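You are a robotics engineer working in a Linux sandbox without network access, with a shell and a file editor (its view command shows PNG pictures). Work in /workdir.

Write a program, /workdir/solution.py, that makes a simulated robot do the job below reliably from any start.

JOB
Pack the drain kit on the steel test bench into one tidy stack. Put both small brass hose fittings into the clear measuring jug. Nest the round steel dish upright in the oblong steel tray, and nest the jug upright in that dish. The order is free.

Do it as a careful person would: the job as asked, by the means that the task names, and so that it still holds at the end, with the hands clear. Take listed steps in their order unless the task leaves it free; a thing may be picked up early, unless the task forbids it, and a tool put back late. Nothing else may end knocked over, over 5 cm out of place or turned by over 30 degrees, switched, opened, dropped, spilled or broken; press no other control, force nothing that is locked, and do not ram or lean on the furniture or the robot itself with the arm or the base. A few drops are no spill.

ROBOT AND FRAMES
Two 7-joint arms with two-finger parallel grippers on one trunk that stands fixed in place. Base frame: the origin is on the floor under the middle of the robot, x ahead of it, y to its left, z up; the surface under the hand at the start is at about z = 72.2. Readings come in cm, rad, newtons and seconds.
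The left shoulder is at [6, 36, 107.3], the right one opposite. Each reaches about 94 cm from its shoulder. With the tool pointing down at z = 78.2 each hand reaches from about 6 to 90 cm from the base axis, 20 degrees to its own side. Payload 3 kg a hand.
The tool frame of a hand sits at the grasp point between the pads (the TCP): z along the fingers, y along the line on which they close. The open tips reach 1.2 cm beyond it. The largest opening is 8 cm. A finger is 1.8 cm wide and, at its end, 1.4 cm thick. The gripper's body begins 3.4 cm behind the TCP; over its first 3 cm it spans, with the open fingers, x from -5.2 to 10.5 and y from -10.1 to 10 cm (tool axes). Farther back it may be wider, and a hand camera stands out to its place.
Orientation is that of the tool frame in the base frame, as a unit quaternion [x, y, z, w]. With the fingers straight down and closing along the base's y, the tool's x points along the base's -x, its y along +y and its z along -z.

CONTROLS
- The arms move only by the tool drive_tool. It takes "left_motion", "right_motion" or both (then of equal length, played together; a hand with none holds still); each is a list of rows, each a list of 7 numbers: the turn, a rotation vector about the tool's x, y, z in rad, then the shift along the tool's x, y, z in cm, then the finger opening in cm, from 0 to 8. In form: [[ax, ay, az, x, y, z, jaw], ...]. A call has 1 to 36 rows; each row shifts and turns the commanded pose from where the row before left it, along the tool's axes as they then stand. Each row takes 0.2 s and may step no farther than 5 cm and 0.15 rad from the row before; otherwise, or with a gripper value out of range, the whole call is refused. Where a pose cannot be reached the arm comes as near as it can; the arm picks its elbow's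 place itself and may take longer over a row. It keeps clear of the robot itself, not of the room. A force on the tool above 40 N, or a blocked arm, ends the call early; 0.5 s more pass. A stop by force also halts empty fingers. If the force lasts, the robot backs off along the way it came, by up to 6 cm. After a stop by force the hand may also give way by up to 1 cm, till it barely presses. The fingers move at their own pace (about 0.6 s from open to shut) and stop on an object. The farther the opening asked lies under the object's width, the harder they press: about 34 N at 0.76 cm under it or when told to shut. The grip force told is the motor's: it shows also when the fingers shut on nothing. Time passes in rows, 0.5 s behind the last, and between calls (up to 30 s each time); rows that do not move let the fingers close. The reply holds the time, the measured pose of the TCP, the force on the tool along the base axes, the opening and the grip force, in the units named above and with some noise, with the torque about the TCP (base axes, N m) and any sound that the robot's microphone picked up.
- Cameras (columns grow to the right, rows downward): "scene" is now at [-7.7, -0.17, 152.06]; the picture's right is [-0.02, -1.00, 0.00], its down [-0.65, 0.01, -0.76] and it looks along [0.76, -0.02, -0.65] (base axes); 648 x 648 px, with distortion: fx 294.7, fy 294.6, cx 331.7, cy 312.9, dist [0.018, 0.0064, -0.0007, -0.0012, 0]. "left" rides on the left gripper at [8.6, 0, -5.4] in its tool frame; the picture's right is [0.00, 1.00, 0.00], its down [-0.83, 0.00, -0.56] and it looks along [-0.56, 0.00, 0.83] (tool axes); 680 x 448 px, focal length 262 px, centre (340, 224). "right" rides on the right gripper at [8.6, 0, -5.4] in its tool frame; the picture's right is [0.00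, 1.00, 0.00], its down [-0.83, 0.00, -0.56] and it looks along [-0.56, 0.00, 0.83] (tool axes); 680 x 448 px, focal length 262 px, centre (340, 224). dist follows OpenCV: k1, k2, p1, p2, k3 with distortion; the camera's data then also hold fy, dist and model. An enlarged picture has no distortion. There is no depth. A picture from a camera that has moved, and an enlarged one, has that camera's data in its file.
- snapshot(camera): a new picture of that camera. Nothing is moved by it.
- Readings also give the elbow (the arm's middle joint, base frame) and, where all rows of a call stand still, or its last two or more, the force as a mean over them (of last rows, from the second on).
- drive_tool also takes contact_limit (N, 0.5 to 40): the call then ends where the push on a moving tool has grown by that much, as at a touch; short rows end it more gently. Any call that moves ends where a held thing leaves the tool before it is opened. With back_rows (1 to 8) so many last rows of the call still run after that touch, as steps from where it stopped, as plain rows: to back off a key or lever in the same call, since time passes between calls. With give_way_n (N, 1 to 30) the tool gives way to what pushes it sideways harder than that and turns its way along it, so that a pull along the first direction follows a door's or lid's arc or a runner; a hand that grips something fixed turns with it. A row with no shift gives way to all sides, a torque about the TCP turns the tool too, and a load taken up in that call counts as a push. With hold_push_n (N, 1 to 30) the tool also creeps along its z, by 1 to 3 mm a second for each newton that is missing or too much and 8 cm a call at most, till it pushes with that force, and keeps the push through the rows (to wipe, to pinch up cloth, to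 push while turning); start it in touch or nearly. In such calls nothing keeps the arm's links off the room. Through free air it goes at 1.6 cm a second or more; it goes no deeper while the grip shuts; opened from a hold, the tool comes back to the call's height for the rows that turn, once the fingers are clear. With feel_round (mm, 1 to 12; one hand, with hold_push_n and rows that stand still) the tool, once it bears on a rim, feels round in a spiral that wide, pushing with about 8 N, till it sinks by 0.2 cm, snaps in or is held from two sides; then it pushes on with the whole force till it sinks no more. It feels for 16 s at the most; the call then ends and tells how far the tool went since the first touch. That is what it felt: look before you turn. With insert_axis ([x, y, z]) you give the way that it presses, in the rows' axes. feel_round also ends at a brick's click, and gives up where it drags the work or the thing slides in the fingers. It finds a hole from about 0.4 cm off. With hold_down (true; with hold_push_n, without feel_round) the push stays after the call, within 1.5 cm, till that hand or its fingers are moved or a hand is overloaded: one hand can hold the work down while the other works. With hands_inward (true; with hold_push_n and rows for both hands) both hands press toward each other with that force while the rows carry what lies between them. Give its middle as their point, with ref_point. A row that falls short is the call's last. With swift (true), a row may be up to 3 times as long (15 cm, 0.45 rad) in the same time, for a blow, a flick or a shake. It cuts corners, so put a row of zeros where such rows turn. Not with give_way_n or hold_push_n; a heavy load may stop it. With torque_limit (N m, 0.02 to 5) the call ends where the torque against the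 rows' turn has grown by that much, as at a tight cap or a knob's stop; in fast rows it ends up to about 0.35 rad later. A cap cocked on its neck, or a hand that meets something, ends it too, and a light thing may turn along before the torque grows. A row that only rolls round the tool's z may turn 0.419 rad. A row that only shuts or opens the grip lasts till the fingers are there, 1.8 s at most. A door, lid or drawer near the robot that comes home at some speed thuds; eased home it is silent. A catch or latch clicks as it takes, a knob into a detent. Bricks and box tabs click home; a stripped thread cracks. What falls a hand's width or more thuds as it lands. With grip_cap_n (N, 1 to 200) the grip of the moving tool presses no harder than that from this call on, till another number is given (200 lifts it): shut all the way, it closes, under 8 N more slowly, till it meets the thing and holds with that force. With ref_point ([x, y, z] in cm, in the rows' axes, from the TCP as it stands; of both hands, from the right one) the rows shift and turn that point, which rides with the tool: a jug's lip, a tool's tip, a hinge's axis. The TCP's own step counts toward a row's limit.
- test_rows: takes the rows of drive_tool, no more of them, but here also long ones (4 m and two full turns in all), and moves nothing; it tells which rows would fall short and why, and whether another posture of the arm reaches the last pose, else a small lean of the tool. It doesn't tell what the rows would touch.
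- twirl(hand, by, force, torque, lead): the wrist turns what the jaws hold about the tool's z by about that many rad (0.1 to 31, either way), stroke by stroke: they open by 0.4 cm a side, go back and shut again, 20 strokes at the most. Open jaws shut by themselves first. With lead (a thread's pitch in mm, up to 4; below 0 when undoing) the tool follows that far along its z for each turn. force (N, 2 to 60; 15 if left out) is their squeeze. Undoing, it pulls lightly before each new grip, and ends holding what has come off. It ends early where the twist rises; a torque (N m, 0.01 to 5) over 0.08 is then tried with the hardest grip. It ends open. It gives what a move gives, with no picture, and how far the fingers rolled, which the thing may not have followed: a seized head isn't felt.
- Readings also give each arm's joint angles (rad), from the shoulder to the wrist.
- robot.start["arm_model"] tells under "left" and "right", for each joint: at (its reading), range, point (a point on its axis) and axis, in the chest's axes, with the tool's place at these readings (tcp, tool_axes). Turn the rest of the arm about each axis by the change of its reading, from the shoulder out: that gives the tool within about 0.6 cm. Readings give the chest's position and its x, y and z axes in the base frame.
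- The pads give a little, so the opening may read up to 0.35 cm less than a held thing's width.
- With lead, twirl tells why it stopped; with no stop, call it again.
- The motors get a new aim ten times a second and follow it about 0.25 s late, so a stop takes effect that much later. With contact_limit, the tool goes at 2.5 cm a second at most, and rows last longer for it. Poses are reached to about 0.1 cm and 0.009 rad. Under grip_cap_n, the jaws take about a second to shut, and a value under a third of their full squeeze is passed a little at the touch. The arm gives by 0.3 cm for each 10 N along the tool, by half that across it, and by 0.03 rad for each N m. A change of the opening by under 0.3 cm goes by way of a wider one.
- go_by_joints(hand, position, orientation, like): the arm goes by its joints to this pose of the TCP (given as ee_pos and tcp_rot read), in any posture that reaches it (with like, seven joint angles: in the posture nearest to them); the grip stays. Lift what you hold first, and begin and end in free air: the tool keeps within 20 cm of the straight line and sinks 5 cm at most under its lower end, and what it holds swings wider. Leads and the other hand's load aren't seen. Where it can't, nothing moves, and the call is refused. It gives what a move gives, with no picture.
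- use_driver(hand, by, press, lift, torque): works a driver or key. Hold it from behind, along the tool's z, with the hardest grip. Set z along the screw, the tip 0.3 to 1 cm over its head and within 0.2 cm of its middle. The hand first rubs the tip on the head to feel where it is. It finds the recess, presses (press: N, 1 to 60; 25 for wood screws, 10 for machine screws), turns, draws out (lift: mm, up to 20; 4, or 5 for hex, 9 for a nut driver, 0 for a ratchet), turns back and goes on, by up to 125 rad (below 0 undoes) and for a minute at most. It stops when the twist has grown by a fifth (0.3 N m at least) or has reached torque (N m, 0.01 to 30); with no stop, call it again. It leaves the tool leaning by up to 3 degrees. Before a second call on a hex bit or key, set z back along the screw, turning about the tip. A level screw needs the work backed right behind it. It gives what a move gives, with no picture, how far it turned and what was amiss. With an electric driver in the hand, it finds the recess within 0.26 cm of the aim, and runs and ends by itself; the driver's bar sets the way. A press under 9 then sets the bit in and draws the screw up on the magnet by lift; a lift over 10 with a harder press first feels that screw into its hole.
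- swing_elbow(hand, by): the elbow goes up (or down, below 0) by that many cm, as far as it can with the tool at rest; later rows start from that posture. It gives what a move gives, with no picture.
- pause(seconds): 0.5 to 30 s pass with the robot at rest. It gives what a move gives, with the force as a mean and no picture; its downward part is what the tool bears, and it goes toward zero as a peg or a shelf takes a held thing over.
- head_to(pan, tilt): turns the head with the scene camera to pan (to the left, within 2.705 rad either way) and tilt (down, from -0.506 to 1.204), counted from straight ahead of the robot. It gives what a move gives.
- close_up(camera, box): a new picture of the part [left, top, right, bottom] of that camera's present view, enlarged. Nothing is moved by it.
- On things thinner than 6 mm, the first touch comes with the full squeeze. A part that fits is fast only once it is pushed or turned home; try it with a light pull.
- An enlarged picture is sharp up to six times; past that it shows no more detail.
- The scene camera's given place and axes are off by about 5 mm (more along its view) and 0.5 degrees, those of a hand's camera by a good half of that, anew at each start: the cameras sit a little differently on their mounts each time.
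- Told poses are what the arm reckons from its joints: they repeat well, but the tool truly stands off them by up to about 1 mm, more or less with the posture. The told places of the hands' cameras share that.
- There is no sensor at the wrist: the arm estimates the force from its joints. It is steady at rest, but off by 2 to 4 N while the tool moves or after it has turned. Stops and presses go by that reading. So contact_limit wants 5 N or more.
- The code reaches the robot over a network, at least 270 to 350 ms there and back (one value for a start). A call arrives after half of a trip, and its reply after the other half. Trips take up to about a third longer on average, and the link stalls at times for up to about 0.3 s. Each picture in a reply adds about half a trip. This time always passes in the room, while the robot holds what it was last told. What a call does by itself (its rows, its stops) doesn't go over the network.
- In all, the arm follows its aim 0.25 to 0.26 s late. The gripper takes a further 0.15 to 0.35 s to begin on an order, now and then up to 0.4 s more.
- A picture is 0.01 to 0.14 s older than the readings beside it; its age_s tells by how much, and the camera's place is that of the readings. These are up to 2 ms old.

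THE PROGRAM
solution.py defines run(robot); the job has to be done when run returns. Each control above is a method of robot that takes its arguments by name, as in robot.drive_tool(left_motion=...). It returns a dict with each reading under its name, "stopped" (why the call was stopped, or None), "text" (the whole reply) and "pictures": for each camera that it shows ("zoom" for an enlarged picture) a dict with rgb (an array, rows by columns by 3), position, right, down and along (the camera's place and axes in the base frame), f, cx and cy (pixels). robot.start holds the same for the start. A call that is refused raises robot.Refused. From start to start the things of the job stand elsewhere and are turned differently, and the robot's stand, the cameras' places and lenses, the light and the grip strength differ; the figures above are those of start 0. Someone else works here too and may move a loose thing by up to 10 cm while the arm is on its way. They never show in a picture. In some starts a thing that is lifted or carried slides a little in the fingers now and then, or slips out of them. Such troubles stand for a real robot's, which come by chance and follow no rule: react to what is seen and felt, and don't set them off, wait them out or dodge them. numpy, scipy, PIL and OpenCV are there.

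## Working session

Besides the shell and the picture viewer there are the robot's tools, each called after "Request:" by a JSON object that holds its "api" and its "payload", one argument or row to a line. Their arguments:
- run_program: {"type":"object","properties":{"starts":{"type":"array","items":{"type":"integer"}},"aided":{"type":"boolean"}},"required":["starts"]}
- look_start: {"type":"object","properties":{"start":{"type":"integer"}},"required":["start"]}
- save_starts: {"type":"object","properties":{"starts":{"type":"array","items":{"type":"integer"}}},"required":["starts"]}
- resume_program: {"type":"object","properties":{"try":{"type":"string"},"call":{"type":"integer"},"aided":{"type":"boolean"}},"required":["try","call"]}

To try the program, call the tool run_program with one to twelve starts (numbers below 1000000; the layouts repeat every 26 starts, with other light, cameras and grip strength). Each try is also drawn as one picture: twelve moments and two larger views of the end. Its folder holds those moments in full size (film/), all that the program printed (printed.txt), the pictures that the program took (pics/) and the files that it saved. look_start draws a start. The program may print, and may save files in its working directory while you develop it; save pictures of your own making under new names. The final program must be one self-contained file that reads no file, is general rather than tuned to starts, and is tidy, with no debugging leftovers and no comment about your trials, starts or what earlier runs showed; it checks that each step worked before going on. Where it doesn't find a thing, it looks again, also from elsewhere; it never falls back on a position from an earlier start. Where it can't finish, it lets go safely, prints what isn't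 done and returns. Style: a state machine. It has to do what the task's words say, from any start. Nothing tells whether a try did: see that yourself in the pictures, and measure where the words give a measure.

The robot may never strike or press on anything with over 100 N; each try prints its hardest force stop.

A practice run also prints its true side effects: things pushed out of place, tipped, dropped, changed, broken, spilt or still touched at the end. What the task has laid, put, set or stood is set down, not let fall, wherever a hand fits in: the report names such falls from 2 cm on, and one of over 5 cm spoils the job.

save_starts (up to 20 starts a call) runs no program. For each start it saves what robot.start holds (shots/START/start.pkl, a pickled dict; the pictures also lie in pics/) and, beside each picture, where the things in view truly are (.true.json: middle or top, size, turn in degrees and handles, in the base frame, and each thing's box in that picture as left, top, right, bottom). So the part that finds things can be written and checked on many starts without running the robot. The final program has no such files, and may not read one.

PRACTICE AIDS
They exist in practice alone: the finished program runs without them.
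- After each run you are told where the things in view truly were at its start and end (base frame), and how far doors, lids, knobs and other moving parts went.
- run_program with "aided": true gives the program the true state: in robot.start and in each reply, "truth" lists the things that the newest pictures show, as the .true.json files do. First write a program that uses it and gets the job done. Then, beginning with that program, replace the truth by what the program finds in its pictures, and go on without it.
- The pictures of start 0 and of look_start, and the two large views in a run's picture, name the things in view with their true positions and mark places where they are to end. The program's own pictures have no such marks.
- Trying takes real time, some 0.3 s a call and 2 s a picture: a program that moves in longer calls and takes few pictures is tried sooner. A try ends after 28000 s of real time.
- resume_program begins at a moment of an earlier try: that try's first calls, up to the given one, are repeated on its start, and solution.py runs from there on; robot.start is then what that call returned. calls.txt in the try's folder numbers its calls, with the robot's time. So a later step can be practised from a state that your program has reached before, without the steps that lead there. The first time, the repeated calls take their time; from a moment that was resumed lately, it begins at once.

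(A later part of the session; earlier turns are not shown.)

```bash
cd /workdir && cat parts/3_shapes.py parts/4_find.py
```

```text
# ---------------------------------------------------------------- the hand and its grips

def finger_boxes(jaw):
    right = np.array([[[-0.9, 0, -1.0], [0.9, 1.5, 1.2]], [[-0.9, 0, -3.6], [0.9, 2.6, -1.0]]]) + [0, jaw / 2, 0]
    return np.concatenate([right, np.sort(right * [1, -1, 1], axis=1)])


def hand_boxes(jaw):
    """The hand as boxes in the tool frame, each by its low and its high corner."""
    return np.concatenate([finger_boxes(jaw), [[[-2.4, -10.2, -7], [2.4, 10.2, -3.5]],
                                               [[-3.1, -10.2, -11], [3.1, 10.2, -7]],
                                               [[-5.2, -1.7, -8.1], [0, 1.7, -4.3]],
                                               [[0, -1.6, -9], [10.4, 1.6, -4.8]],
                                               [[-4.5, -4.5, -30], [4.5, 4.5, -11]],
                                               [[-4, 0, -15.5], [4, 9, -11]]]])


def lowest_point(tool, jaw):
    return (tool @ np.vstack([corners(box) for box in hand_boxes(jaw)]))[:, 2].min()


@dataclass
class Grip:
    """A pose of the tool, the opening with which it goes in there, and how awkward that is."""
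    tool: Pose
    jaw: float
    cost: float


def pinches(radius, z, flare, easy_lean=14, side_turn=0):
    """Grips on a wall that crosses +x: with the camera on either side, and leaning along the wall by steps."""
    return [Grip(spun(side_turn) @ Pose([radius, 0, z + 0.02 * abs(lean)], pointing(90 * side, 0, flare * side) @ turn("y", lean)),
                 3.0, (lean / easy_lean) ** 2)
            for side in (1, -1) for lean in (0, -12, 12, -24, 24)]


def clasps():
    """Grips round a small thing; for tight corners the hand also lies low, rolls, goes off centre or stops short."""
    plain = lattice(range(-40, 31, 10), [0], [0], [0])
    cornered = lattice((35, -50, -60), (0, -12, 12), (0, -1.4, 1.4), (0.4, 1.1))
    grips = []
    for lean, roll, aside, short in np.vstack([plain, cornered]):
        tool, jaw = Pose(R=pointing(90, lean, roll)), 5.2 + 2 * abs(aside)
        grips.append(Grip(tool.shifted([aside, -short * np.sign(lean), max(1.8, 0.55 - lowest_point(tool, jaw))]), jaw,
                          min((lean / 25) ** 2, 3.5) + abs(roll) / 10 + abs(aside) / 2 + 2 * short ** 2))
    return grips


# ---------------------------------------------------------------- what the things look like

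def with_tangents(points, closed=True):
    ahead = np.roll(points, -1, axis=0) - np.roll(points, 1, axis=0) if closed else np.gradient(points, axis=0)
    return np.hstack([points, ahead / length(ahead)[:, None]])


def segment(start, end, spacing):
    return with_tangents(polyline([start, end], spacing), closed=False)


def rounded_rectangle(half_x, half_y, radius, z):
    arc = ring(radius, z, 32)
    bends = np.vstack([arc[np.arange(8 * k, 8 * k + 9) % 32] + [sx * (half_x - radius), sy * (half_y - radius), 0]
                       for k, (sx, sy) in enumerate([(1, 1), (-1, 1), (-1, -1), (1, -1)])])
    return polyline(np.vstack([bends, bends[:1]]), 0.5)[:-1]


def hoop(radius, along, count=48):
    """A ring about the x axis."""
    return ring(radius, along, count)[:, [2, 0, 1]]


class Shape:
    """A kind of thing, about the middle of its foot."""
    levels = ()                    # level, sharp edges: rows of a point and its tangent
    yaws = (0,)                    # the turns that a search has to try
    skin = NO_POINTS               # points all over its surface
    grips = ()                     # ways to hold it
    sides = ()                     # the turns about its axis at which those grips fit, each with a cost
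    sag = 0.0                      # how far it droops from a pinch
    seat = 0.0                     # the height at which it takes what is put into it
    held_gap, let_go = (0.06, 1.3), 2.2
    good_share = 0.35

    @property
    def reach(self):
        return length(self.skin[:, :2]).max()

    def sagging(self, hold):
        """A tool pose in the thing's frame as it becomes when the thing droops from the fingers."""
        return hold.turned(np.radians(self.sag) * toward(heading(hold.p) + 90))

    def cues(self):
        """What a search goes by: rows at one height, the chart's field there, and the multiple of their direction."""
        return [(level, Chart.edges, 2) for level in self.levels]

    def edges(self, eye):
        """The edges that show from a place given in the thing's own frame."""
        return np.vstack(self.levels)


class Pads(Shape):
    """The outline of the dark finger pads in the tool frame, as the hand's own camera sees it."""

    def __init__(self, jaw):
        path = np.array([[0.96, 0.2, 0.9], [0.96, 0.9, 0.9], [0.96, 0.9, -0.5], [-0.96, 0.9, -0.5], [-0.96, 0.2, -0.5]])
        paths = [(path + [0, jaw / 2, 0]) * [1, side, 1] for side in (1, -1)]
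        self.levels = (np.vstack([segment(a, b, 0.1)[1:-1] for path in paths for a, b in zip(path, path[1:])]),)


class Bench(Shape):
    """The bench top and the motor bolted to it, about the middle of the front edge; x points to the wall."""
    depth, half_width = 57.0, 76.0
    motor = Pose([14.1, -24.8, 11.2], turn("z", 14))
    yaws, good_share = range(-70, 71, 2), 0.15

    def __init__(self):
        outline = np.array([[0, -1, 0], [1, -1, 0], [1, 1, 0], [0, 1, 0], [0, -1, 0]]) * [self.depth, self.half_width, 0]
        self.levels = (np.vstack([segment(a, b, 1.5) for a, b in zip(outline, outline[1:])]),)
        body = [hoop(11 if along < 3 else 10.5, along) for along in np.arange(0, 35, 1.5)]
        face = [hoop(radius, 0) for radius in (3, 5, 7, 9)]
        lugs = [hoop(1.6, along, 8) + middle for along in (0, 1.5, 3) for middle in hoop(11.2, 0, 8)[1::2]]
        shaft = [hoop(radius, along, 8) for along in range(-5, 0) for radius in (0.6, 1.4)]
        terminals = filled([[6, 9.5, -4.8], [17.5, 17, 5.5]], 1.5)
        feet = filled([[4.5, -11, -11], [24, 11, -9.5]], 1.5)
        lifting_eye = filled([[12, -0.5, 11], [17, 0.5, 14]], 1.5)
        cable = polyline([[17.5, 13, 0.5], [23, 13, 0.5], [44, 11, 10]], 1.0)
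        self.motor_parts = [self.motor @ np.vstack(part)
                            for part in (body + face, lugs, shaft, terminals, feet, lifting_eye, cable)]
        self.skin = np.vstack(self.motor_parts)
        back, wall_boxes, side = [[58, -80, 0], [58, 99, 30]], [[50, -80, 30], [50, 99, 70]], [[-40, 99, 0], [58, 99, 70]]
        self.walls = np.vstack([filled(wall, 4) for wall in (back, wall_boxes, side)])

    def motor_at(self, pose):
        return [pose @ part for part in self.motor_parts]

    def cues(self):
        body = self.motor @ np.vstack([lattice(range(6, 28, 3), range(-6, 7, 3), [3]), lattice((9, 12, 15), (9, 12), [3])])
        return [(self.levels[0], Chart.warming, 1), (with_tangents(body), Chart.coldness, 0)]

    def edges(self, eye):
        flange = [with_tangents(self.motor @ hoop(radius, along))
                  for radius, along in ((10.5, 0.8), (7.0, 0.2)) if (self.motor.inverse() @ eye)[0] < -8]
        return np.vstack([*self.levels, *flange])


class Tray(Shape):
    """x is across the tray, y along it."""
    height, seat, sag, good_share = 3.5, 2.3, 6.0, 0.45
    yaws = range(0, 180, 5)

    def __init__(self):
        rim = rounded_rectangle(6.45, 8.95, 1.3, self.height)
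        self.levels = (with_tangents(rim),)
        self.skin = np.vstack([rim, rim[::2] * [1, 1, 0.5], rim[::2] * [1, 1, 0]])
        self.grips, self.sides = pinches(6.35, 2.0, 0) + pinches(8.85, 2.0, 0, side_turn=90), [(0, 0), (180, 0)]

    def cues(self):
        return super().cues() + [(with_tangents(rounded_rectangle(6.1, 8.6, 1.2, 0.6))[::2], Chart.edges, 2)]


class Dish(Shape):
    height, radius, seat, sag, let_go = 4.2, 7.5, 1.4, 7.5, 1.6

    def __init__(self):
        self.levels = (with_tangents(ring(self.radius, 4.15, 144)), with_tangents(ring(6.25, 1.25, 72)))
        self.skin = np.vstack([ring(self.radius, self.height), ring(6.9, 2.6, 48), ring(6.4, 0.9, 36), ring(4, 0, 18)])
        self.grips, self.sides = pinches(6.9, 3.1, 13), [(side, 0) for side in range(0, 360, 15)]

    def edges(self, eye):
        rim, floor = self.levels
        sight = eye - floor[:, :3]
        passes = floor[:, :2] + sight[:, :2] * (self.height - floor[:, 2:3]) / np.maximum(sight[:, 2:], 0.1)
        return np.vstack([rim, floor[length(passes) < self.radius - 0.6]])


class Jug(Shape):
    """x points to the handle, -x to the spout."""
    height, radius, foot_radius, seat, good_share = 14.5, 5.95, 4.9, 10.3, 0.3
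    yaws = range(0, 360, 10)

    def __init__(self):
        rim = ring(6.0 + 1.2 * np.exp(-(np.linspace(-180, 180, 90, endpoint=False) / 15) ** 2), self.height, 90)
        handle = [np.array([[6.2, y, 13.1], [8.9, y, 13.1], [9.9, y, 11.5], [9.3, y, 4.0]]) for y in (-0.95, 0.95)]
        self.levels = (with_tangents(rim), with_tangents(ring(4.95, 0.3, 48)),
                       np.vstack([segment(*edge[:2], 0.3) for edge in handle]))
        self.skin = np.vstack([rim, *(ring(self.foot_radius + 0.075 * z, z, 24) for z in range(0, 14, 2)),
                               *(polyline(edge, 0.8) for edge in handle)])
        self.grips = pinches(5.6, 12.25, 4, easy_lean=11)
        self.sides = [(sign * side, ((side - 85) / 45) ** 2) for sign in (1, -1) for side in range(45, 136, 15)]

    @staticmethod
    def weight_with(brass):
        """Where the weight bears with the fittings' middle at that point; the handle adds a little."""
        return np.array([0.55, 0.55, 0]) * brass + [0.2, 0, 0]

    def edges(self, eye):
        flare = (self.radius - self.foot_radius) / self.height
        graze = (self.foot_radius + flare * eye[2]) / max(length(eye[:2]), 1e-6)
        if graze > 0.98:
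            return np.vstack(self.levels)
        rim, foot, handle = self.levels
        flanks = [segment(*((self.foot_radius + flare * z) * toward(heading(eye) + off) + z * UP for z in (0.8, 11.5)), 0.5)
                  for off in np.degrees(np.arccos(graze)) * np.array([-1, 1])]
        return np.vstack([rim, foot[foot[:, :2] @ eye[:2] > 0], handle, *flanks])


class Fitting(Shape):
    """A hexagon with a flat toward x, under a threaded end with a bore."""
    yaws = range(0, 60, 5)
    skin = np.vstack([ring(1.9, 0, 8), ring(1.9, 1.7, 8), ring(1.4, 3.5, 8)])
    grips = clasps()
    sides = [(side, 3 * np.sin(np.radians(3 * side)) ** 2) for side in range(0, 360, 10)]
    held_gap, let_go = (1.5, 4.7), 4.6

    def __init__(self, across_flats, hexagon_z, height, thread, bore):
        self.height, self.thread = height, thread
        nooks = ring(across_flats / np.sqrt(3), 0, 12)[1::2]
        flats = np.vstack([segment(a, b, 0.15)[1:-1] for a, b in zip(nooks, np.roll(nooks, -1, axis=0))])
        lower, upper = (flats + [0, 0, z, 0, 0, 0] for z in hexagon_z)
        self.levels = (lower, upper, with_tangents(ring(thread, height, 30)), with_tangents(ring(bore, height, 30)))

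    def edges(self, eye):
        lower, upper, *rings = self.levels
        facing = (np.cross(lower[:, 3:], UP) * (eye - lower[:, :3])).sum(axis=1) > 0
        behind = upper[:, :2] @ eye[:2] < -0.75 * length(upper[:, :2]) * length(eye[:2])
        return np.vstack([lower[facing], upper[~behind], *rings])


BENCH, TRAY, DISH, JUG = Bench(), Tray(), Dish(), Jug()
UNION, NIPPLE = Fitting(3.4, (0.05, 1.55), 3.0, 1.35, 0.92), Fitting(3.0, (1.15, 2.2), 3.6, 1.0, 0.72)


# ---------------------------------------------------------------- finding outlines in pictures

def search(shape, views, chart, count=3, slack=0.5):
    """The best few upright poses of a shape on a chart, by the match of edge directions."""
    rows, columns = chart.points.shape[:2]
    margin = int(max(length(level[:, :2]).max() for level in shape.levels) / chart.cell)
    size = [fft.next_fast_len(n + margin) for n in (rows, columns)]
    cues = shape.cues()
    spectra = [fft.fft2(ndimage.gaussian_filter(sum(field(chart, view, level[0, 2]) for view in views),
                                                slack / chart.cell), size) for level, field, _ in cues]
    best, best_yaw = np.full((rows, columns), -np.inf), np.zeros((rows, columns))
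    for yaw in shape.yaws:
        product = 0
        for (level, _, multiple), spectrum in zip(cues, spectra):
            spots = np.round(level[:, :3] @ turn("z", yaw).T / chart.cell).astype(int)
            across = np.radians(heading(level[:, 3:].T) + yaw + 90)
            template = np.zeros(size, np.complex64)
            np.add.at(template, (spots[:, 1], spots[:, 0]), np.exp(1j * multiple * across))
            product = product + spectrum * fft.fft2(template).conj()
        score = fft.ifft2(product).real[:rows, :columns]
        best_yaw[score > best] = yaw
        best = np.maximum(best, score)
    peaks = np.argwhere(best == ndimage.maximum_filter(best, size=int(6 * slack / chart.cell) | 1))
    peaks = sorted(map(tuple, peaks), key=lambda cell: -best[cell])[:count]
    return [Pose(chart.points[cell], chart.frame.R @ turn("z", best_yaw[cell])) for cell in peaks]


def probe(shape, pose, view, reach):
    """Looks across each projected edge point, up to reach cm away, for an edge that runs the same way.

    Gives the points, their normals in the picture, the edges' offsets, their strengths and the pixels per cm.
    """
    edges = shape.edges(pose.inverse() @ view.eye)
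    points = pose @ edges[:, :3]
    pixels = view.project(points)
    along = view.project(points + 0.05 * edges[:, 3:] @ pose.R.T) - pixels
    seen = view.shows(pixels) & (view.depth(points) > 2)
    if seen.sum() < 3:
        return None
    points, pixels, along = points[seen], pixels[seen], along[seen]
    along /= np.maximum(length(along), 1e-9)[:, None]
    normal = along[:, ::-1] * [1, -1]
    scale = view.focal[0] / view.depth(points)
    step = np.maximum(reach * scale / 10, 0.5)[:, None, None, None]
    stride = np.clip(0.1 * scale, 0.7, 2.5)[:, None, None, None]
    patch = view.sample(view.grey, pixels[:, None, None]
                        + np.arange(-20, 21)[:, None, None] * step * normal[:, None, None]
                        + np.arange(-3, 4)[:, None] * stride * along[:, None, None])
    slope = ndimage.gaussian_filter1d(patch.mean(axis=2), 1.3, axis=1, order=1)
    power = ndimage.gaussian_filter1d(slope ** 2, 1.6, axis=1)
    noise = (0.2 * view.grain) ** 2
    strength = power / (power + 2 * ndimage.gaussian_filter1d(power, 7, axis=1) + 3 * noise)
    index = np.arange(10, 31)
    peak = index[np.argmax((strength * power ** 0.1)[:, index] * np.exp(-((index - 20) / 14) ** 2), axis=1)]
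    before, at, after = (power[np.arange(len(peak)), peak + k] for k in (-1, 0, 1))
    shift = np.clip(0.5 * (after - before) / np.maximum(2 * at - before - after, 1e-9), -1, 1)
    offset = (peak - 20 + shift) * step[:, 0, 0, 0]
    return points, normal, offset, strength[np.arange(len(peak)), peak], scale


AS_TOLD = (0.4, 0.4, 0.4, 0.3, 0.3, 0.3)
ON_BENCH = (3, 3, 0.25, 0.3, 0.3, 20)
SEATED = (1, 1, 0.3, 1, 1, 20)
IN_HAND = (0.5, 0.5, 0.5, 8, 8, 8)
LOOSE = (3, 3, 3, 15, 15, 20)
WIDE, CLOSE, NARROW = (1.2, 0.8, 0.5, 0.3, 0.2), (0.6, 0.4, 0.3, 0.2), (0.5, 0.3, 0.2)


@dataclass
class Match:
    pose: Pose
    share: float
    seen: float

    @property
    def score(self):
        return self.share * min(1.0, self.seen / 0.7)


def fit(shape, guess, views, spread=ON_BENCH, reaches=WIDE, pivot=(0, 0, 0)):
    """Pulls a shape's edges on to the pictures' edges.

    spread is the doubt in the x, y and z of a pivot on the thing, and in the turns about it.
    """
    pose = guess
    doubt = np.concatenate([spread[:3], np.radians(spread[3:])])
    for reach in np.repeat(reaches, 2):
        rows, misses, trust = [], [], []
        for points, normal, offset, strength, scale, view in (
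                (*found, view) for view in views if (found := probe(shape, pose, view, reach))):
            pull = np.stack([((view.project(points + 0.01 * axis) - view.project(points)) * normal).sum(axis=1)
                             for axis in np.eye(3)], axis=1) / 0.01
            unit = np.maximum(0.35 * reach * scale, 1.0)
            rows.append(np.hstack([pull, np.cross(points - pose @ pivot, pull)]) / unit[:, None])
            misses.append(offset / unit)
            trust.append(np.clip(strength / 0.4, 0, 1) ** 2)
        if not rows:
            return Match(guess, 0.0, 0.0)
        rows, misses, trust = np.vstack(rows), np.concatenate(misses), np.concatenate(trust)
        drift = np.concatenate([pose @ pivot - guess @ pivot, guess.rotvec_to(pose)])
        change, weight = np.zeros(6), trust
        for _ in range(4):
            change = np.linalg.solve(0.3 * rows.T @ (rows * weight[:, None]) + np.diag(doubt ** -2),
                                     0.3 * rows.T @ (misses * weight) - drift / doubt ** 2)
            weight = trust / (1 + (misses - rows @ change) ** 2) ** 2
        pose = (pose @ Pose(pivot)).shifted(change[:3]).turned(change[3:]) @ Pose(pivot).inverse()
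    total = len(shape.edges(pose.inverse() @ views[0].eye))
    stretches = np.array([part.mean() for part in np.array_split(weight, min(10, len(weight)))])
    return Match(pose, float(np.exp(np.log(stretches + 0.1).mean()) - 0.1), len(weight) / total)


# ---------------------------------------------------------------- finding things by colour

def bench_tone(view, bench):
    """The warmth, redness and lightness of the bare bench top in this picture."""
    points = bench @ lattice(np.arange(2, BENCH.depth, 1.5), np.arange(2 - BENCH.half_width, BENCH.half_width, 1.5), [0])
    pixels = view.project(points[view.depth(points) > 1])
    pixels = pixels[view.shows(pixels)] if len(pixels) else pixels
    if len(pixels) < 10:
        raise Mishap("the bench top does not show")
    tones = np.stack([view.sample(layer, pixels) for layer in (view.warmth, view.redness, view.grey)], axis=1)
    low, high = np.percentile(tones[:, 0], (50, 85))
    return np.median(tones[(tones[:, 0] >= low) & (tones[:, 0] <= high)], axis=0)


def brass_cells(view, chart, bench, height):
    """Where on the chart the picture shows brass, and how much warmer than the bench it is everywhere."""
    warmth, redness, _ = bench_tone(view, bench)
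    pixels = chart.pixels(view, height)
    warmer, redder = view.sample(view.warmth, pixels) - warmth, view.sample(view.redness, pixels) - redness
    return (warmer > 0.13) & (redder < 0.55 * warmer) & view.shows(pixels), warmer


def brass_spots(view, chart, bench, height=1.6):
    """The middle and the width of each patch of brass, as if it lay at that height over the chart.

    Orange plastic is far warmer than brass. The brass ends of other tools are thinner than a fitting and join
    something black: such patches count as narrower.
    """
    brass, warmer = brass_cells(view, chart, bench, height)
    span = int(1.1 / chart.cell)
    black = (warmer < -0.17) & view.without(*BENCH.motor_at(bench)).shows(chart.pixels(view, height))
    by_black = ndimage.binary_dilation(ndimage.binary_erosion(black, iterations=span), iterations=2 * span + 2)
    brass = ndimage.binary_opening(ndimage.binary_closing(brass, iterations=2), iterations=2)
    spots = []
    for outline in cv2.findContours(np.uint8(brass), cv2.RETR_EXTERNAL, cv2.CHAIN_APPROX_SIMPLE)[0]:
        patch = cv2.fillConvexPoly(np.zeros(brass.shape, np.uint8), cv2.convexHull(outline), 1) > 0
        width, extent = np.sort(cv2.minAreaRect(outline)[1]) * chart.cell
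        if np.percentile(warmer[patch], 75) > 0.2 and np.percentile(warmer[patch], 90) < 0.58 and extent < 10:
            spots.append((chart.points[patch].mean(axis=0), width - min(0.6, 10 * by_black[patch].mean())))
    return spots


def find_clutter(views, bench):
    """Points on the other things that lie about: those that look black or gaudy from every side."""
    chart = Chart(bench, (1, 1 - BENCH.half_width), (BENCH.depth, BENCH.half_width), 1.0)
    strange = []
    for view in views:
        warmth, redness, light = bench_tone(view, bench)
        mask = ((view.warmth < warmth - 0.17) & (view.grey < 0.9 * light)) | (view.redness > redness + 0.09)
        strange.append(np.float32(ndimage.binary_closing(ndimage.binary_opening(mask), iterations=3)))
    points, layer = [], True
    for height in range(1, 11):
        pixels = [chart.pixels(view, height) for view in views]
        shown = np.array([view.shows(at) for view, at in zip(views, pixels)])
        plain = np.array([view.sample(mask, at) < 0.5 for view, mask, at in zip(views, strange, pixels)])
        layer = layer & ~(plain & shown).any(axis=0) & (shown.sum(axis=0) >= 2)
        layer = ndimage.binary_opening(layer, np.ones((2, 2)))
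        points.append(chart.points[layer] + height * UP)
    return np.vstack(points)
```

```bash
cd /workdir && cat parts/5_arm.py parts/6_room.py
```

```text
# ---------------------------------------------------------------- the robot

class Chain:
    """The joints of one arm."""

    def __init__(self, start, side):
        model = start["arm_model"][side]
        chest = Pose(start["chest position"], np.transpose(start["chest axes"]))
        self.rest, self.limits = np.array(model["at"]), np.array(model["range"])
        self.points, self.axes = chest @ model["point"], model["axis"] @ chest.R.T
        self.tool = chest @ Pose(model["tcp"], np.transpose(model["tool_axes"]))
        self.shoulder = self.points[0]

    def forward(self, angles):
        """For rows of joint angles: the joints' places and axes, and the tool's place and orientation."""
        p, R = np.zeros((len(angles), 3)), np.tile(np.eye(3), (len(angles), 1, 1))
        places, axes = [], []
        for point, axis, change in zip(self.points, self.axes, (angles - self.rest).T):
            places.append(p + R @ point)
            axes.append(R @ axis)
            R = Rotation.from_rotvec(axes[-1] * change[:, None]).as_matrix() @ R
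            p = places[-1] - R @ point
        return np.stack(places, axis=1), np.stack(axes, axis=1), p + R @ self.tool.p, R @ self.tool.R

    def solve(self, poses, angles):
        """Joint angles near the given ones for each pose, and each posture's strain (infinite where out of reach)."""
        places, frames = np.array([pose.p for pose in poses]), np.array([pose.R for pose in poses])
        low, high = self.limits.T
        middle = (low + high) / 2
        for rounds_left in range(40, 0, -1):
            joints, axes, p, R = self.forward(angles)
            miss = np.hstack([places - p, 30 * Rotation.from_matrix(frames @ R.transpose(0, 2, 1)).as_rotvec()])
            effect = np.concatenate([np.cross(axes, p[:, None] - joints), 30 * axes], axis=2).transpose(0, 2, 1)
            untwist = -(angles * [0, 0, 0.5, 0, 0.15, 0, 0] * (rounds_left > 6))[..., None]
            pull = np.linalg.solve(effect @ effect.transpose(0, 2, 1) + 10 * np.eye(6), miss[..., None] - effect @ untwist)
            step = (untwist + effect.transpose(0, 2, 1) @ pull)[..., 0]
            angles = angles + step / np.maximum(1, length(step)[:, None] / 0.5)
            angles[:, 6] = middle[6] + np.radians(wrap(np.degrees(angles[:, 6] - middle[6])))
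            angles[:, :6] = np.clip(angles[:, :6], low[:6], high[:6])
        spare = np.minimum(np.minimum(angles - low, high - angles).min(axis=1), angles[:, 3] - 0.5)
        strain = (np.maximum(0, 0.6 - spare) / 0.3) ** 2 + angles[:, 2] ** 2 + 0.3 * angles[:, 4] ** 2
        return angles, np.where((length(miss) < 0.1) & (spare > 0.1), strain, np.inf)

    def postures(self, poses):
        """The easiest elbow-up posture for each pose; for a tool that lies low the forearm may roll either way."""
        rolls = (0, -2, 2) if min(pose.tilt for pose in poses) < 138 else (0,)
        seeds = np.array([[np.radians(heading(pose.p - self.shoulder)) * np.sign(self.axes[0, 2]), 0.3, 0, 1.7,
                           roll * (pose.tilt < 138), 1.0, -0.8] for roll in rolls for pose in poses])
        angles, strain = self.solve(list(poses) * len(rolls), seeds)
        best = strain.reshape(len(rolls), -1).argmin(axis=0) * len(poses) + np.arange(len(poses))
        return angles[best], strain[best]


class Link:
    """Passes calls on to the robot and keeps the latest readings."""

    def __init__(self, robot):
        self.robot, self.readings = robot, dict(robot.start)

    def call(self, control, **arguments):
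        try:
            reply = getattr(self.robot, control)(**arguments)
        except self.robot.Refused as refusal:
            raise Mishap(f"{control} was refused: {refusal}") from refusal
        self.readings.update(reply)
        return reply


class Arm:
    STEP, TURN, ROWS = 4.5, 0.13, 36
    CAMERA = (8.6, 0, -5.4)
    GENTLY = {"step": 1.0, "contact_limit": 15}
    HOMES = {"left": (30, 47, 112), "right": (20, -62, 112)}

    def __init__(self, link, side):
        self.link, self.side = link, side
        self.chain = Chain(link.readings, side)
        self.first_view, self.first_pose = View(link.readings["pictures"][side]), self.pose
        self.mount_error = self.find_mount_error()
        self.jaw = 8.0
        self.home = Pose(self.HOMES[side], pointing(0))
        self.home_angles = self.chain.postures([self.home])[0][0]
        self.base = Pose(self.chain.shoulder)
        self.column = polyline([self.chain.shoulder - 33 * UP, self.chain.shoulder], 2)
        self.parked = polyline([*self.chain.forward(self.home_angles[None])[0][0], self.home.p], 2)

    def reading(self, name):
        return np.array(self.link.readings[f"{self.side}_{name}"], float)

    @property
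    def pose(self):
        return Pose(self.reading("ee_pos"), Rotation.from_quat(self.reading("tcp_rot")).as_matrix())

    @property
    def gap(self):
        return float(self.reading("finger_gap"))

    def find_mount_error(self):
        """The camera sits a little off its told place: by as much as it sees the hand's own pads off theirs."""
        best = max((fit(Pads(self.gap), self.pose @ Pose(guess), [self.first_view], AS_TOLD, (0.4, 0.25, 0.15, 0.1))
                    for guess in lattice(*3 * [(-0.3, 0.3)])), key=lambda match: match.share)
        return self.pose.inverse() @ best.pose if best.share > 0.6 else Pose()

    def own_view(self, picture):
        return View(picture).moved(self.pose @ self.mount_error.inverse() @ self.pose.inverse())

    def box_around(self, points):
        """The part of the hand camera's present picture that holds these points, or None if too little of them shows."""
        points = self.first_pose @ self.pose.inverse() @ points
        pixels = np.clip(self.first_view.project(points), 0, self.first_view.grey.shape[::-1])
        low, high = pixels.min(axis=0), pixels.max(axis=0)
        return None if (high - low).min() < 20 else [int(edge) for edge in (*low, *high)]

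    def solids(self):
        """The arm as it stands, as convex solids."""
        joints = self.chain.forward(self.reading("joint angles")[None])[0][0]
        ball = np.vstack([ring(7.5 * np.cos(a), 7.5 * np.sin(a), 8) for a in (-1.1, -0.4, 0.4, 1.1)])
        return ([self.pose @ corners(box) for box in hand_boxes(self.gap)]
                + [np.vstack([a + ball, b + ball]) for a, b in zip(joints[1:], joints[2:])])

    def drive(self, rows, **options):
        for first in range(0, len(rows), self.ROWS):
            motion = {f"{self.side}_motion": np.array(rows[first:first + self.ROWS], float).tolist()}
            stopped = self.link.call("drive_tool", **motion, **options)["stopped"]
            if stopped:
                raise Mishap(f"the {self.side} arm stopped: {stopped}")

    def rows_to(self, waypoints, step, turn):
        """Rows that go straight from one pose to the next, by at most step cm and turn rad each."""
        rows, here = [], self.pose
        for goal in waypoints:
            spin = here.R.T @ here.rotvec_to(goal)
            count = int(max(length(goal.p - here.p) / step, length(spin) / turn)) + 1
            rows += [[*spin / count, *(goal.p - here.p) / count @ here.blend(goal, k / count).R, self.jaw]
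                     for k in range(count)]
            here = goal
        return np.array(rows).tolist()

    def can_follow(self, way, onward):
        """Asks the robot whether the arm gets along a way and then to some onward poses."""
        way = [way[k] for k in np.unique(np.linspace(0, len(way) - 1, self.ROWS - len(onward)).astype(int))]
        rows = self.rows_to([*way, *onward], np.inf, np.inf)
        return "fall short" not in self.link.call("test_rows", **{f"{self.side}_motion": rows})["text"]

    def move(self, *waypoints, step=STEP, **options):
        self.drive(self.rows_to(waypoints, step, min(self.TURN, 0.05 * step)), **options)
        if length(self.pose.p - waypoints[-1].p) > 0.8 or length(self.pose.rotvec_to(waypoints[-1])) > 0.07:
            raise Mishap(f"the {self.side} arm fell short")

    def swing(self, goal):
        """Through free air by the joints, into the elbow-up posture."""
        self.link.call("go_by_joints", hand=self.side, position=goal.p.tolist(),
                       orientation=Rotation.from_matrix(goal.R).as_quat().tolist(),
                       like=self.chain.postures([goal])[0][0].tolist())

    def set_jaw(self, opening):
        self.jaw = opening
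        self.drive([[0, 0, 0, 0, 0, 0, opening]])

    def touch_down(self, depth, relief):
        """Sinks by small steps until the hand bears relief newtons less; tells whether it did within that depth."""
        still, borne = [0, 0, 0, 0, 0, 0, self.jaw], []
        for _ in range(int(depth / 0.12)):
            self.drive([[0, 0, 0, *(-0.12 * UP @ self.pose.R), self.jaw], still, still, still])
            borne.append(self.reading("mean force")[2])
            if borne[-1] > np.median(borne[-6:]) + relief:
                return True
        return False


# ---------------------------------------------------------------- planning

@dataclass(eq=False)
class Thing:
    name: str
    shape: Shape
    pose: Pose = None

    @property
    def skin(self):
        return self.pose @ self.shape.skin

    @property
    def seat(self):
        return Pose(self.pose @ [0, 0, self.shape.seat], turn("z", self.pose.yaw))


@dataclass
class Plan(Grip):
    """A grip with the arm that makes it, the pose from which it goes in, and the joint angles there."""
    arm: Arm
    hover: Pose
    angles: np.ndarray


def hand_clearance(grip, points):
    """The least distance from some points to all the space that the hand takes on its way in along its z."""
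    boxes = hand_boxes(grip.jaw)
    boxes[:, 0, 2] -= 25
    local = grip.tool.inverse() @ points
    local = local[(np.abs(local[:, :2]) < 13).all(axis=1) & (local[:, 2] < 4)]
    outside = np.maximum(boxes[:, None, 0] - local, local - boxes[:, None, 1])
    return length(np.maximum(outside, 0)).min(initial=2.5)


class Room:
    """The space over the bench, for a hand that has to go right up to some things and to keep away from the others."""
    MARGIN, HEADROOM = 3, 2.0
    LOW, CELLS = np.array([-40, -160]), (220, 320)
    HAND = np.vstack([filled(box, 2.5) for box in hand_boxes(6.0)])

    def __init__(self, bench, arms, clutter, near=(), others=(), unsure=()):
        """Routes give the unsure things a wide berth: they may have been moved since they were seen."""
        self.bench = bench
        self.robot = {arm: KDTree(np.vstack([arm.column, other.column, other.parked]))
                      for arm, other in itertools.permutations(arms)}
        self.near = np.vstack([NO_POINTS, *(thing.skin for thing in near)])
        tall = clutter[:, 2] > BENCH_Z + 3.5
        solid, self.vague = np.vstack([bench @ BENCH.skin, clutter[~tall], *(thing.skin for thing in others)]), clutter[tall]
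        self.firm = np.vstack([solid, bench @ BENCH.walls])
        self.tree = KDTree(self.firm)
        berths = [Pose(thing.pose.p) @ ring(radius, thing.shape.height)
                  for thing in unsure for radius in np.arange(2, thing.shape.reach + 8, 3)]
        points = np.vstack([solid, self.vague, self.near, *berths])
        tops = np.full(self.CELLS, BENCH_Z + 1)
        np.maximum.at(tops, self.cell(points), points[:, 2])
        span = np.arange(-self.MARGIN, self.MARGIN + 1)
        self.tops = ndimage.grey_dilation(tops, footprint=np.hypot(span, span[:, None]) <= self.MARGIN)

    def cell(self, points):
        return tuple(np.clip(np.round(points[:, :2] - self.LOW).astype(int), 0, np.subtract(self.CELLS, 1)).T)

    def lift_needed(self, points):
        return max(0.0, (self.tops[self.cell(points)] + self.HEADROOM - points[:, 2]).max())

    def drawn_back(self, tool, at_least):
        """The tool drawn back along its z until no part of the hand is under or close beside anything."""
        return next((pose for pose in map(tool.backed, range(at_least, 30))
                     if self.lift_needed(pose @ self.HAND) < self.HEADROOM), tool.backed(30))

    def hover(self, tool):
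        """Where the hand looks at the work before it goes in; a hand that lies low has less room behind it."""
        return self.drawn_back(tool, 14 if tool.tilt > 140 else 8)

    def crowding(self, grip, load):
        gap = hand_clearance(grip, self.firm)
        if len(load):
            gap = min(gap, self.tree.query(grip.tool @ load)[0].min() - 0.5)
        if gap < 0.35 or lowest_point(grip.tool, grip.jaw) < BENCH_Z + 0.3 or hand_clearance(grip, self.near) < 0.25:
            return np.inf
        return 2 * (2.5 - gap) ** 2 + max(0, 2 - hand_clearance(grip, self.vague)) ** 2

    def cheapest(self, arm, grips, load=NO_POINTS, bound=np.inf):
        """The least awkward of some grips that the arm can make; load holds points in the tool frame."""
        grips = sorted((grip for grip in grips if length(grip.tool.p - arm.chain.shoulder) < 96), key=lambda grip: grip.cost)
        best = None
        for first in range(0, len(grips), 72):
            batch = [replace(grip, cost=grip.cost + self.crowding(grip, load))
                     for grip in grips[first:first + 72] if grip.cost < bound]
            batch = [grip for grip in batch if grip.cost < bound]
            if not batch:
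                continue
            hovers = [self.hover(grip.tool) for grip in batch]
            down, strain_down = arm.chain.postures([grip.tool for grip in batch])
            up, strain_up = arm.chain.solve(hovers, down)
            joints = arm.chain.forward(down)[0]
            forearm_gap = self.tree.query(np.linspace(joints[:, 3], joints[:, 5], 6))[0].min(axis=0)
            robot_gap = self.robot[arm].query([hover @ self.HAND[::7] for hover in hovers])[0].min(axis=1)
            costs = ([grip.cost for grip in batch] + np.maximum(strain_down, strain_up)
                     + (np.maximum(0, 11 - forearm_gap) / 2) ** 2 + (np.maximum(0, 17 - robot_gap) / 2.5) ** 2)
            costs[(forearm_gap < 7) | (robot_gap < 11) | (np.abs(up - down).max(axis=1) > 1.3)] = np.inf
            k = costs.argmin()
            if costs[k] < bound:
                best, bound = Plan(batch[k].tool, batch[k].jaw, costs[k], arm, hovers[k], up[k]), costs[k]
        return best

    def routes(self, arm, goal, angles, pace, load=NO_POINTS, upright=None):
        """Clear ways to a place straight above the goal, where the joints are near the given angles; the lowest first.

        load holds points, and upright a pose that has to stay level, both in the tool frame.
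        """
        start, now, body = arm.pose, arm.reading("joint angles"), np.vstack([self.HAND, load])
        angles = arm.chain.solve([goal], angles[None])[0][0]
        shares = np.linspace(0, 1, 3 + int(max(length(goal.p - start.p), 20 * np.abs(angles - now).max()) / pace))
        frames = [Pose(R=R) for R in arm.chain.forward(now + np.outer(shares, angles - now))[3]]
        if upright:
            frames = [(frame @ upright).levelled() @ upright.inverse() for frame in frames]
        routes = []
        for bulge in lattice((0, -8, 8, 18), (0, -10, 10), [0]) @ self.bench.R.T:
            poses = [Pose(start.p + share * (goal.p - start.p) + np.sin(np.pi * share) * bulge, frame.R)
                     for share, frame in zip(shares, frames)]
            poses[0], poses[-1] = start, goal
            z = ndimage.maximum_filter1d([pose.p[2] + self.lift_needed(pose @ body) for pose in poses], 3)
            z = np.minimum(np.maximum.accumulate(z), np.maximum.accumulate(z[::-1])[::-1])
            poses = [pose.shifted((level - pose.p[2]) * UP) for pose, level in zip(poses, z)]
            inward = (self.bench.inverse() @ [pose.p for pose in poses])[:, 0]
            if inward.max() < max(inward[0], inward[-1], 30) + 1:
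                routes.append((z.max() + 0.5 * length(bulge) + bool(len(load)) * max(0, 5 - inward.min()), poses))
        return [poses for _, poses in sorted(routes, key=lambda entry: entry[0])]

    def route(self, arm, goal, angles, onward=(), **details):
        """The first of these ways along which the arm gets to the goal and to some onward poses."""
        for poses in self.routes(arm, goal, angles, **details):
            if arm.can_follow(poses, [goal, *onward]):
                return poses
        raise Mishap(f"the {arm.side} arm finds no way there")

    def free_spots(self, radius):
        """Places on the bench with room around them for a thing of that radius."""
        spots = self.bench @ lattice(np.arange(max(6, radius), 35, 2.5), np.arange(-40, BENCH.half_width - 10, 2.5), [0])
        taken = KDTree(np.vstack([self.firm, self.vague])[:, :2])
        return spots[taken.query(spots[:, :2])[0] > radius + 2.5]
```

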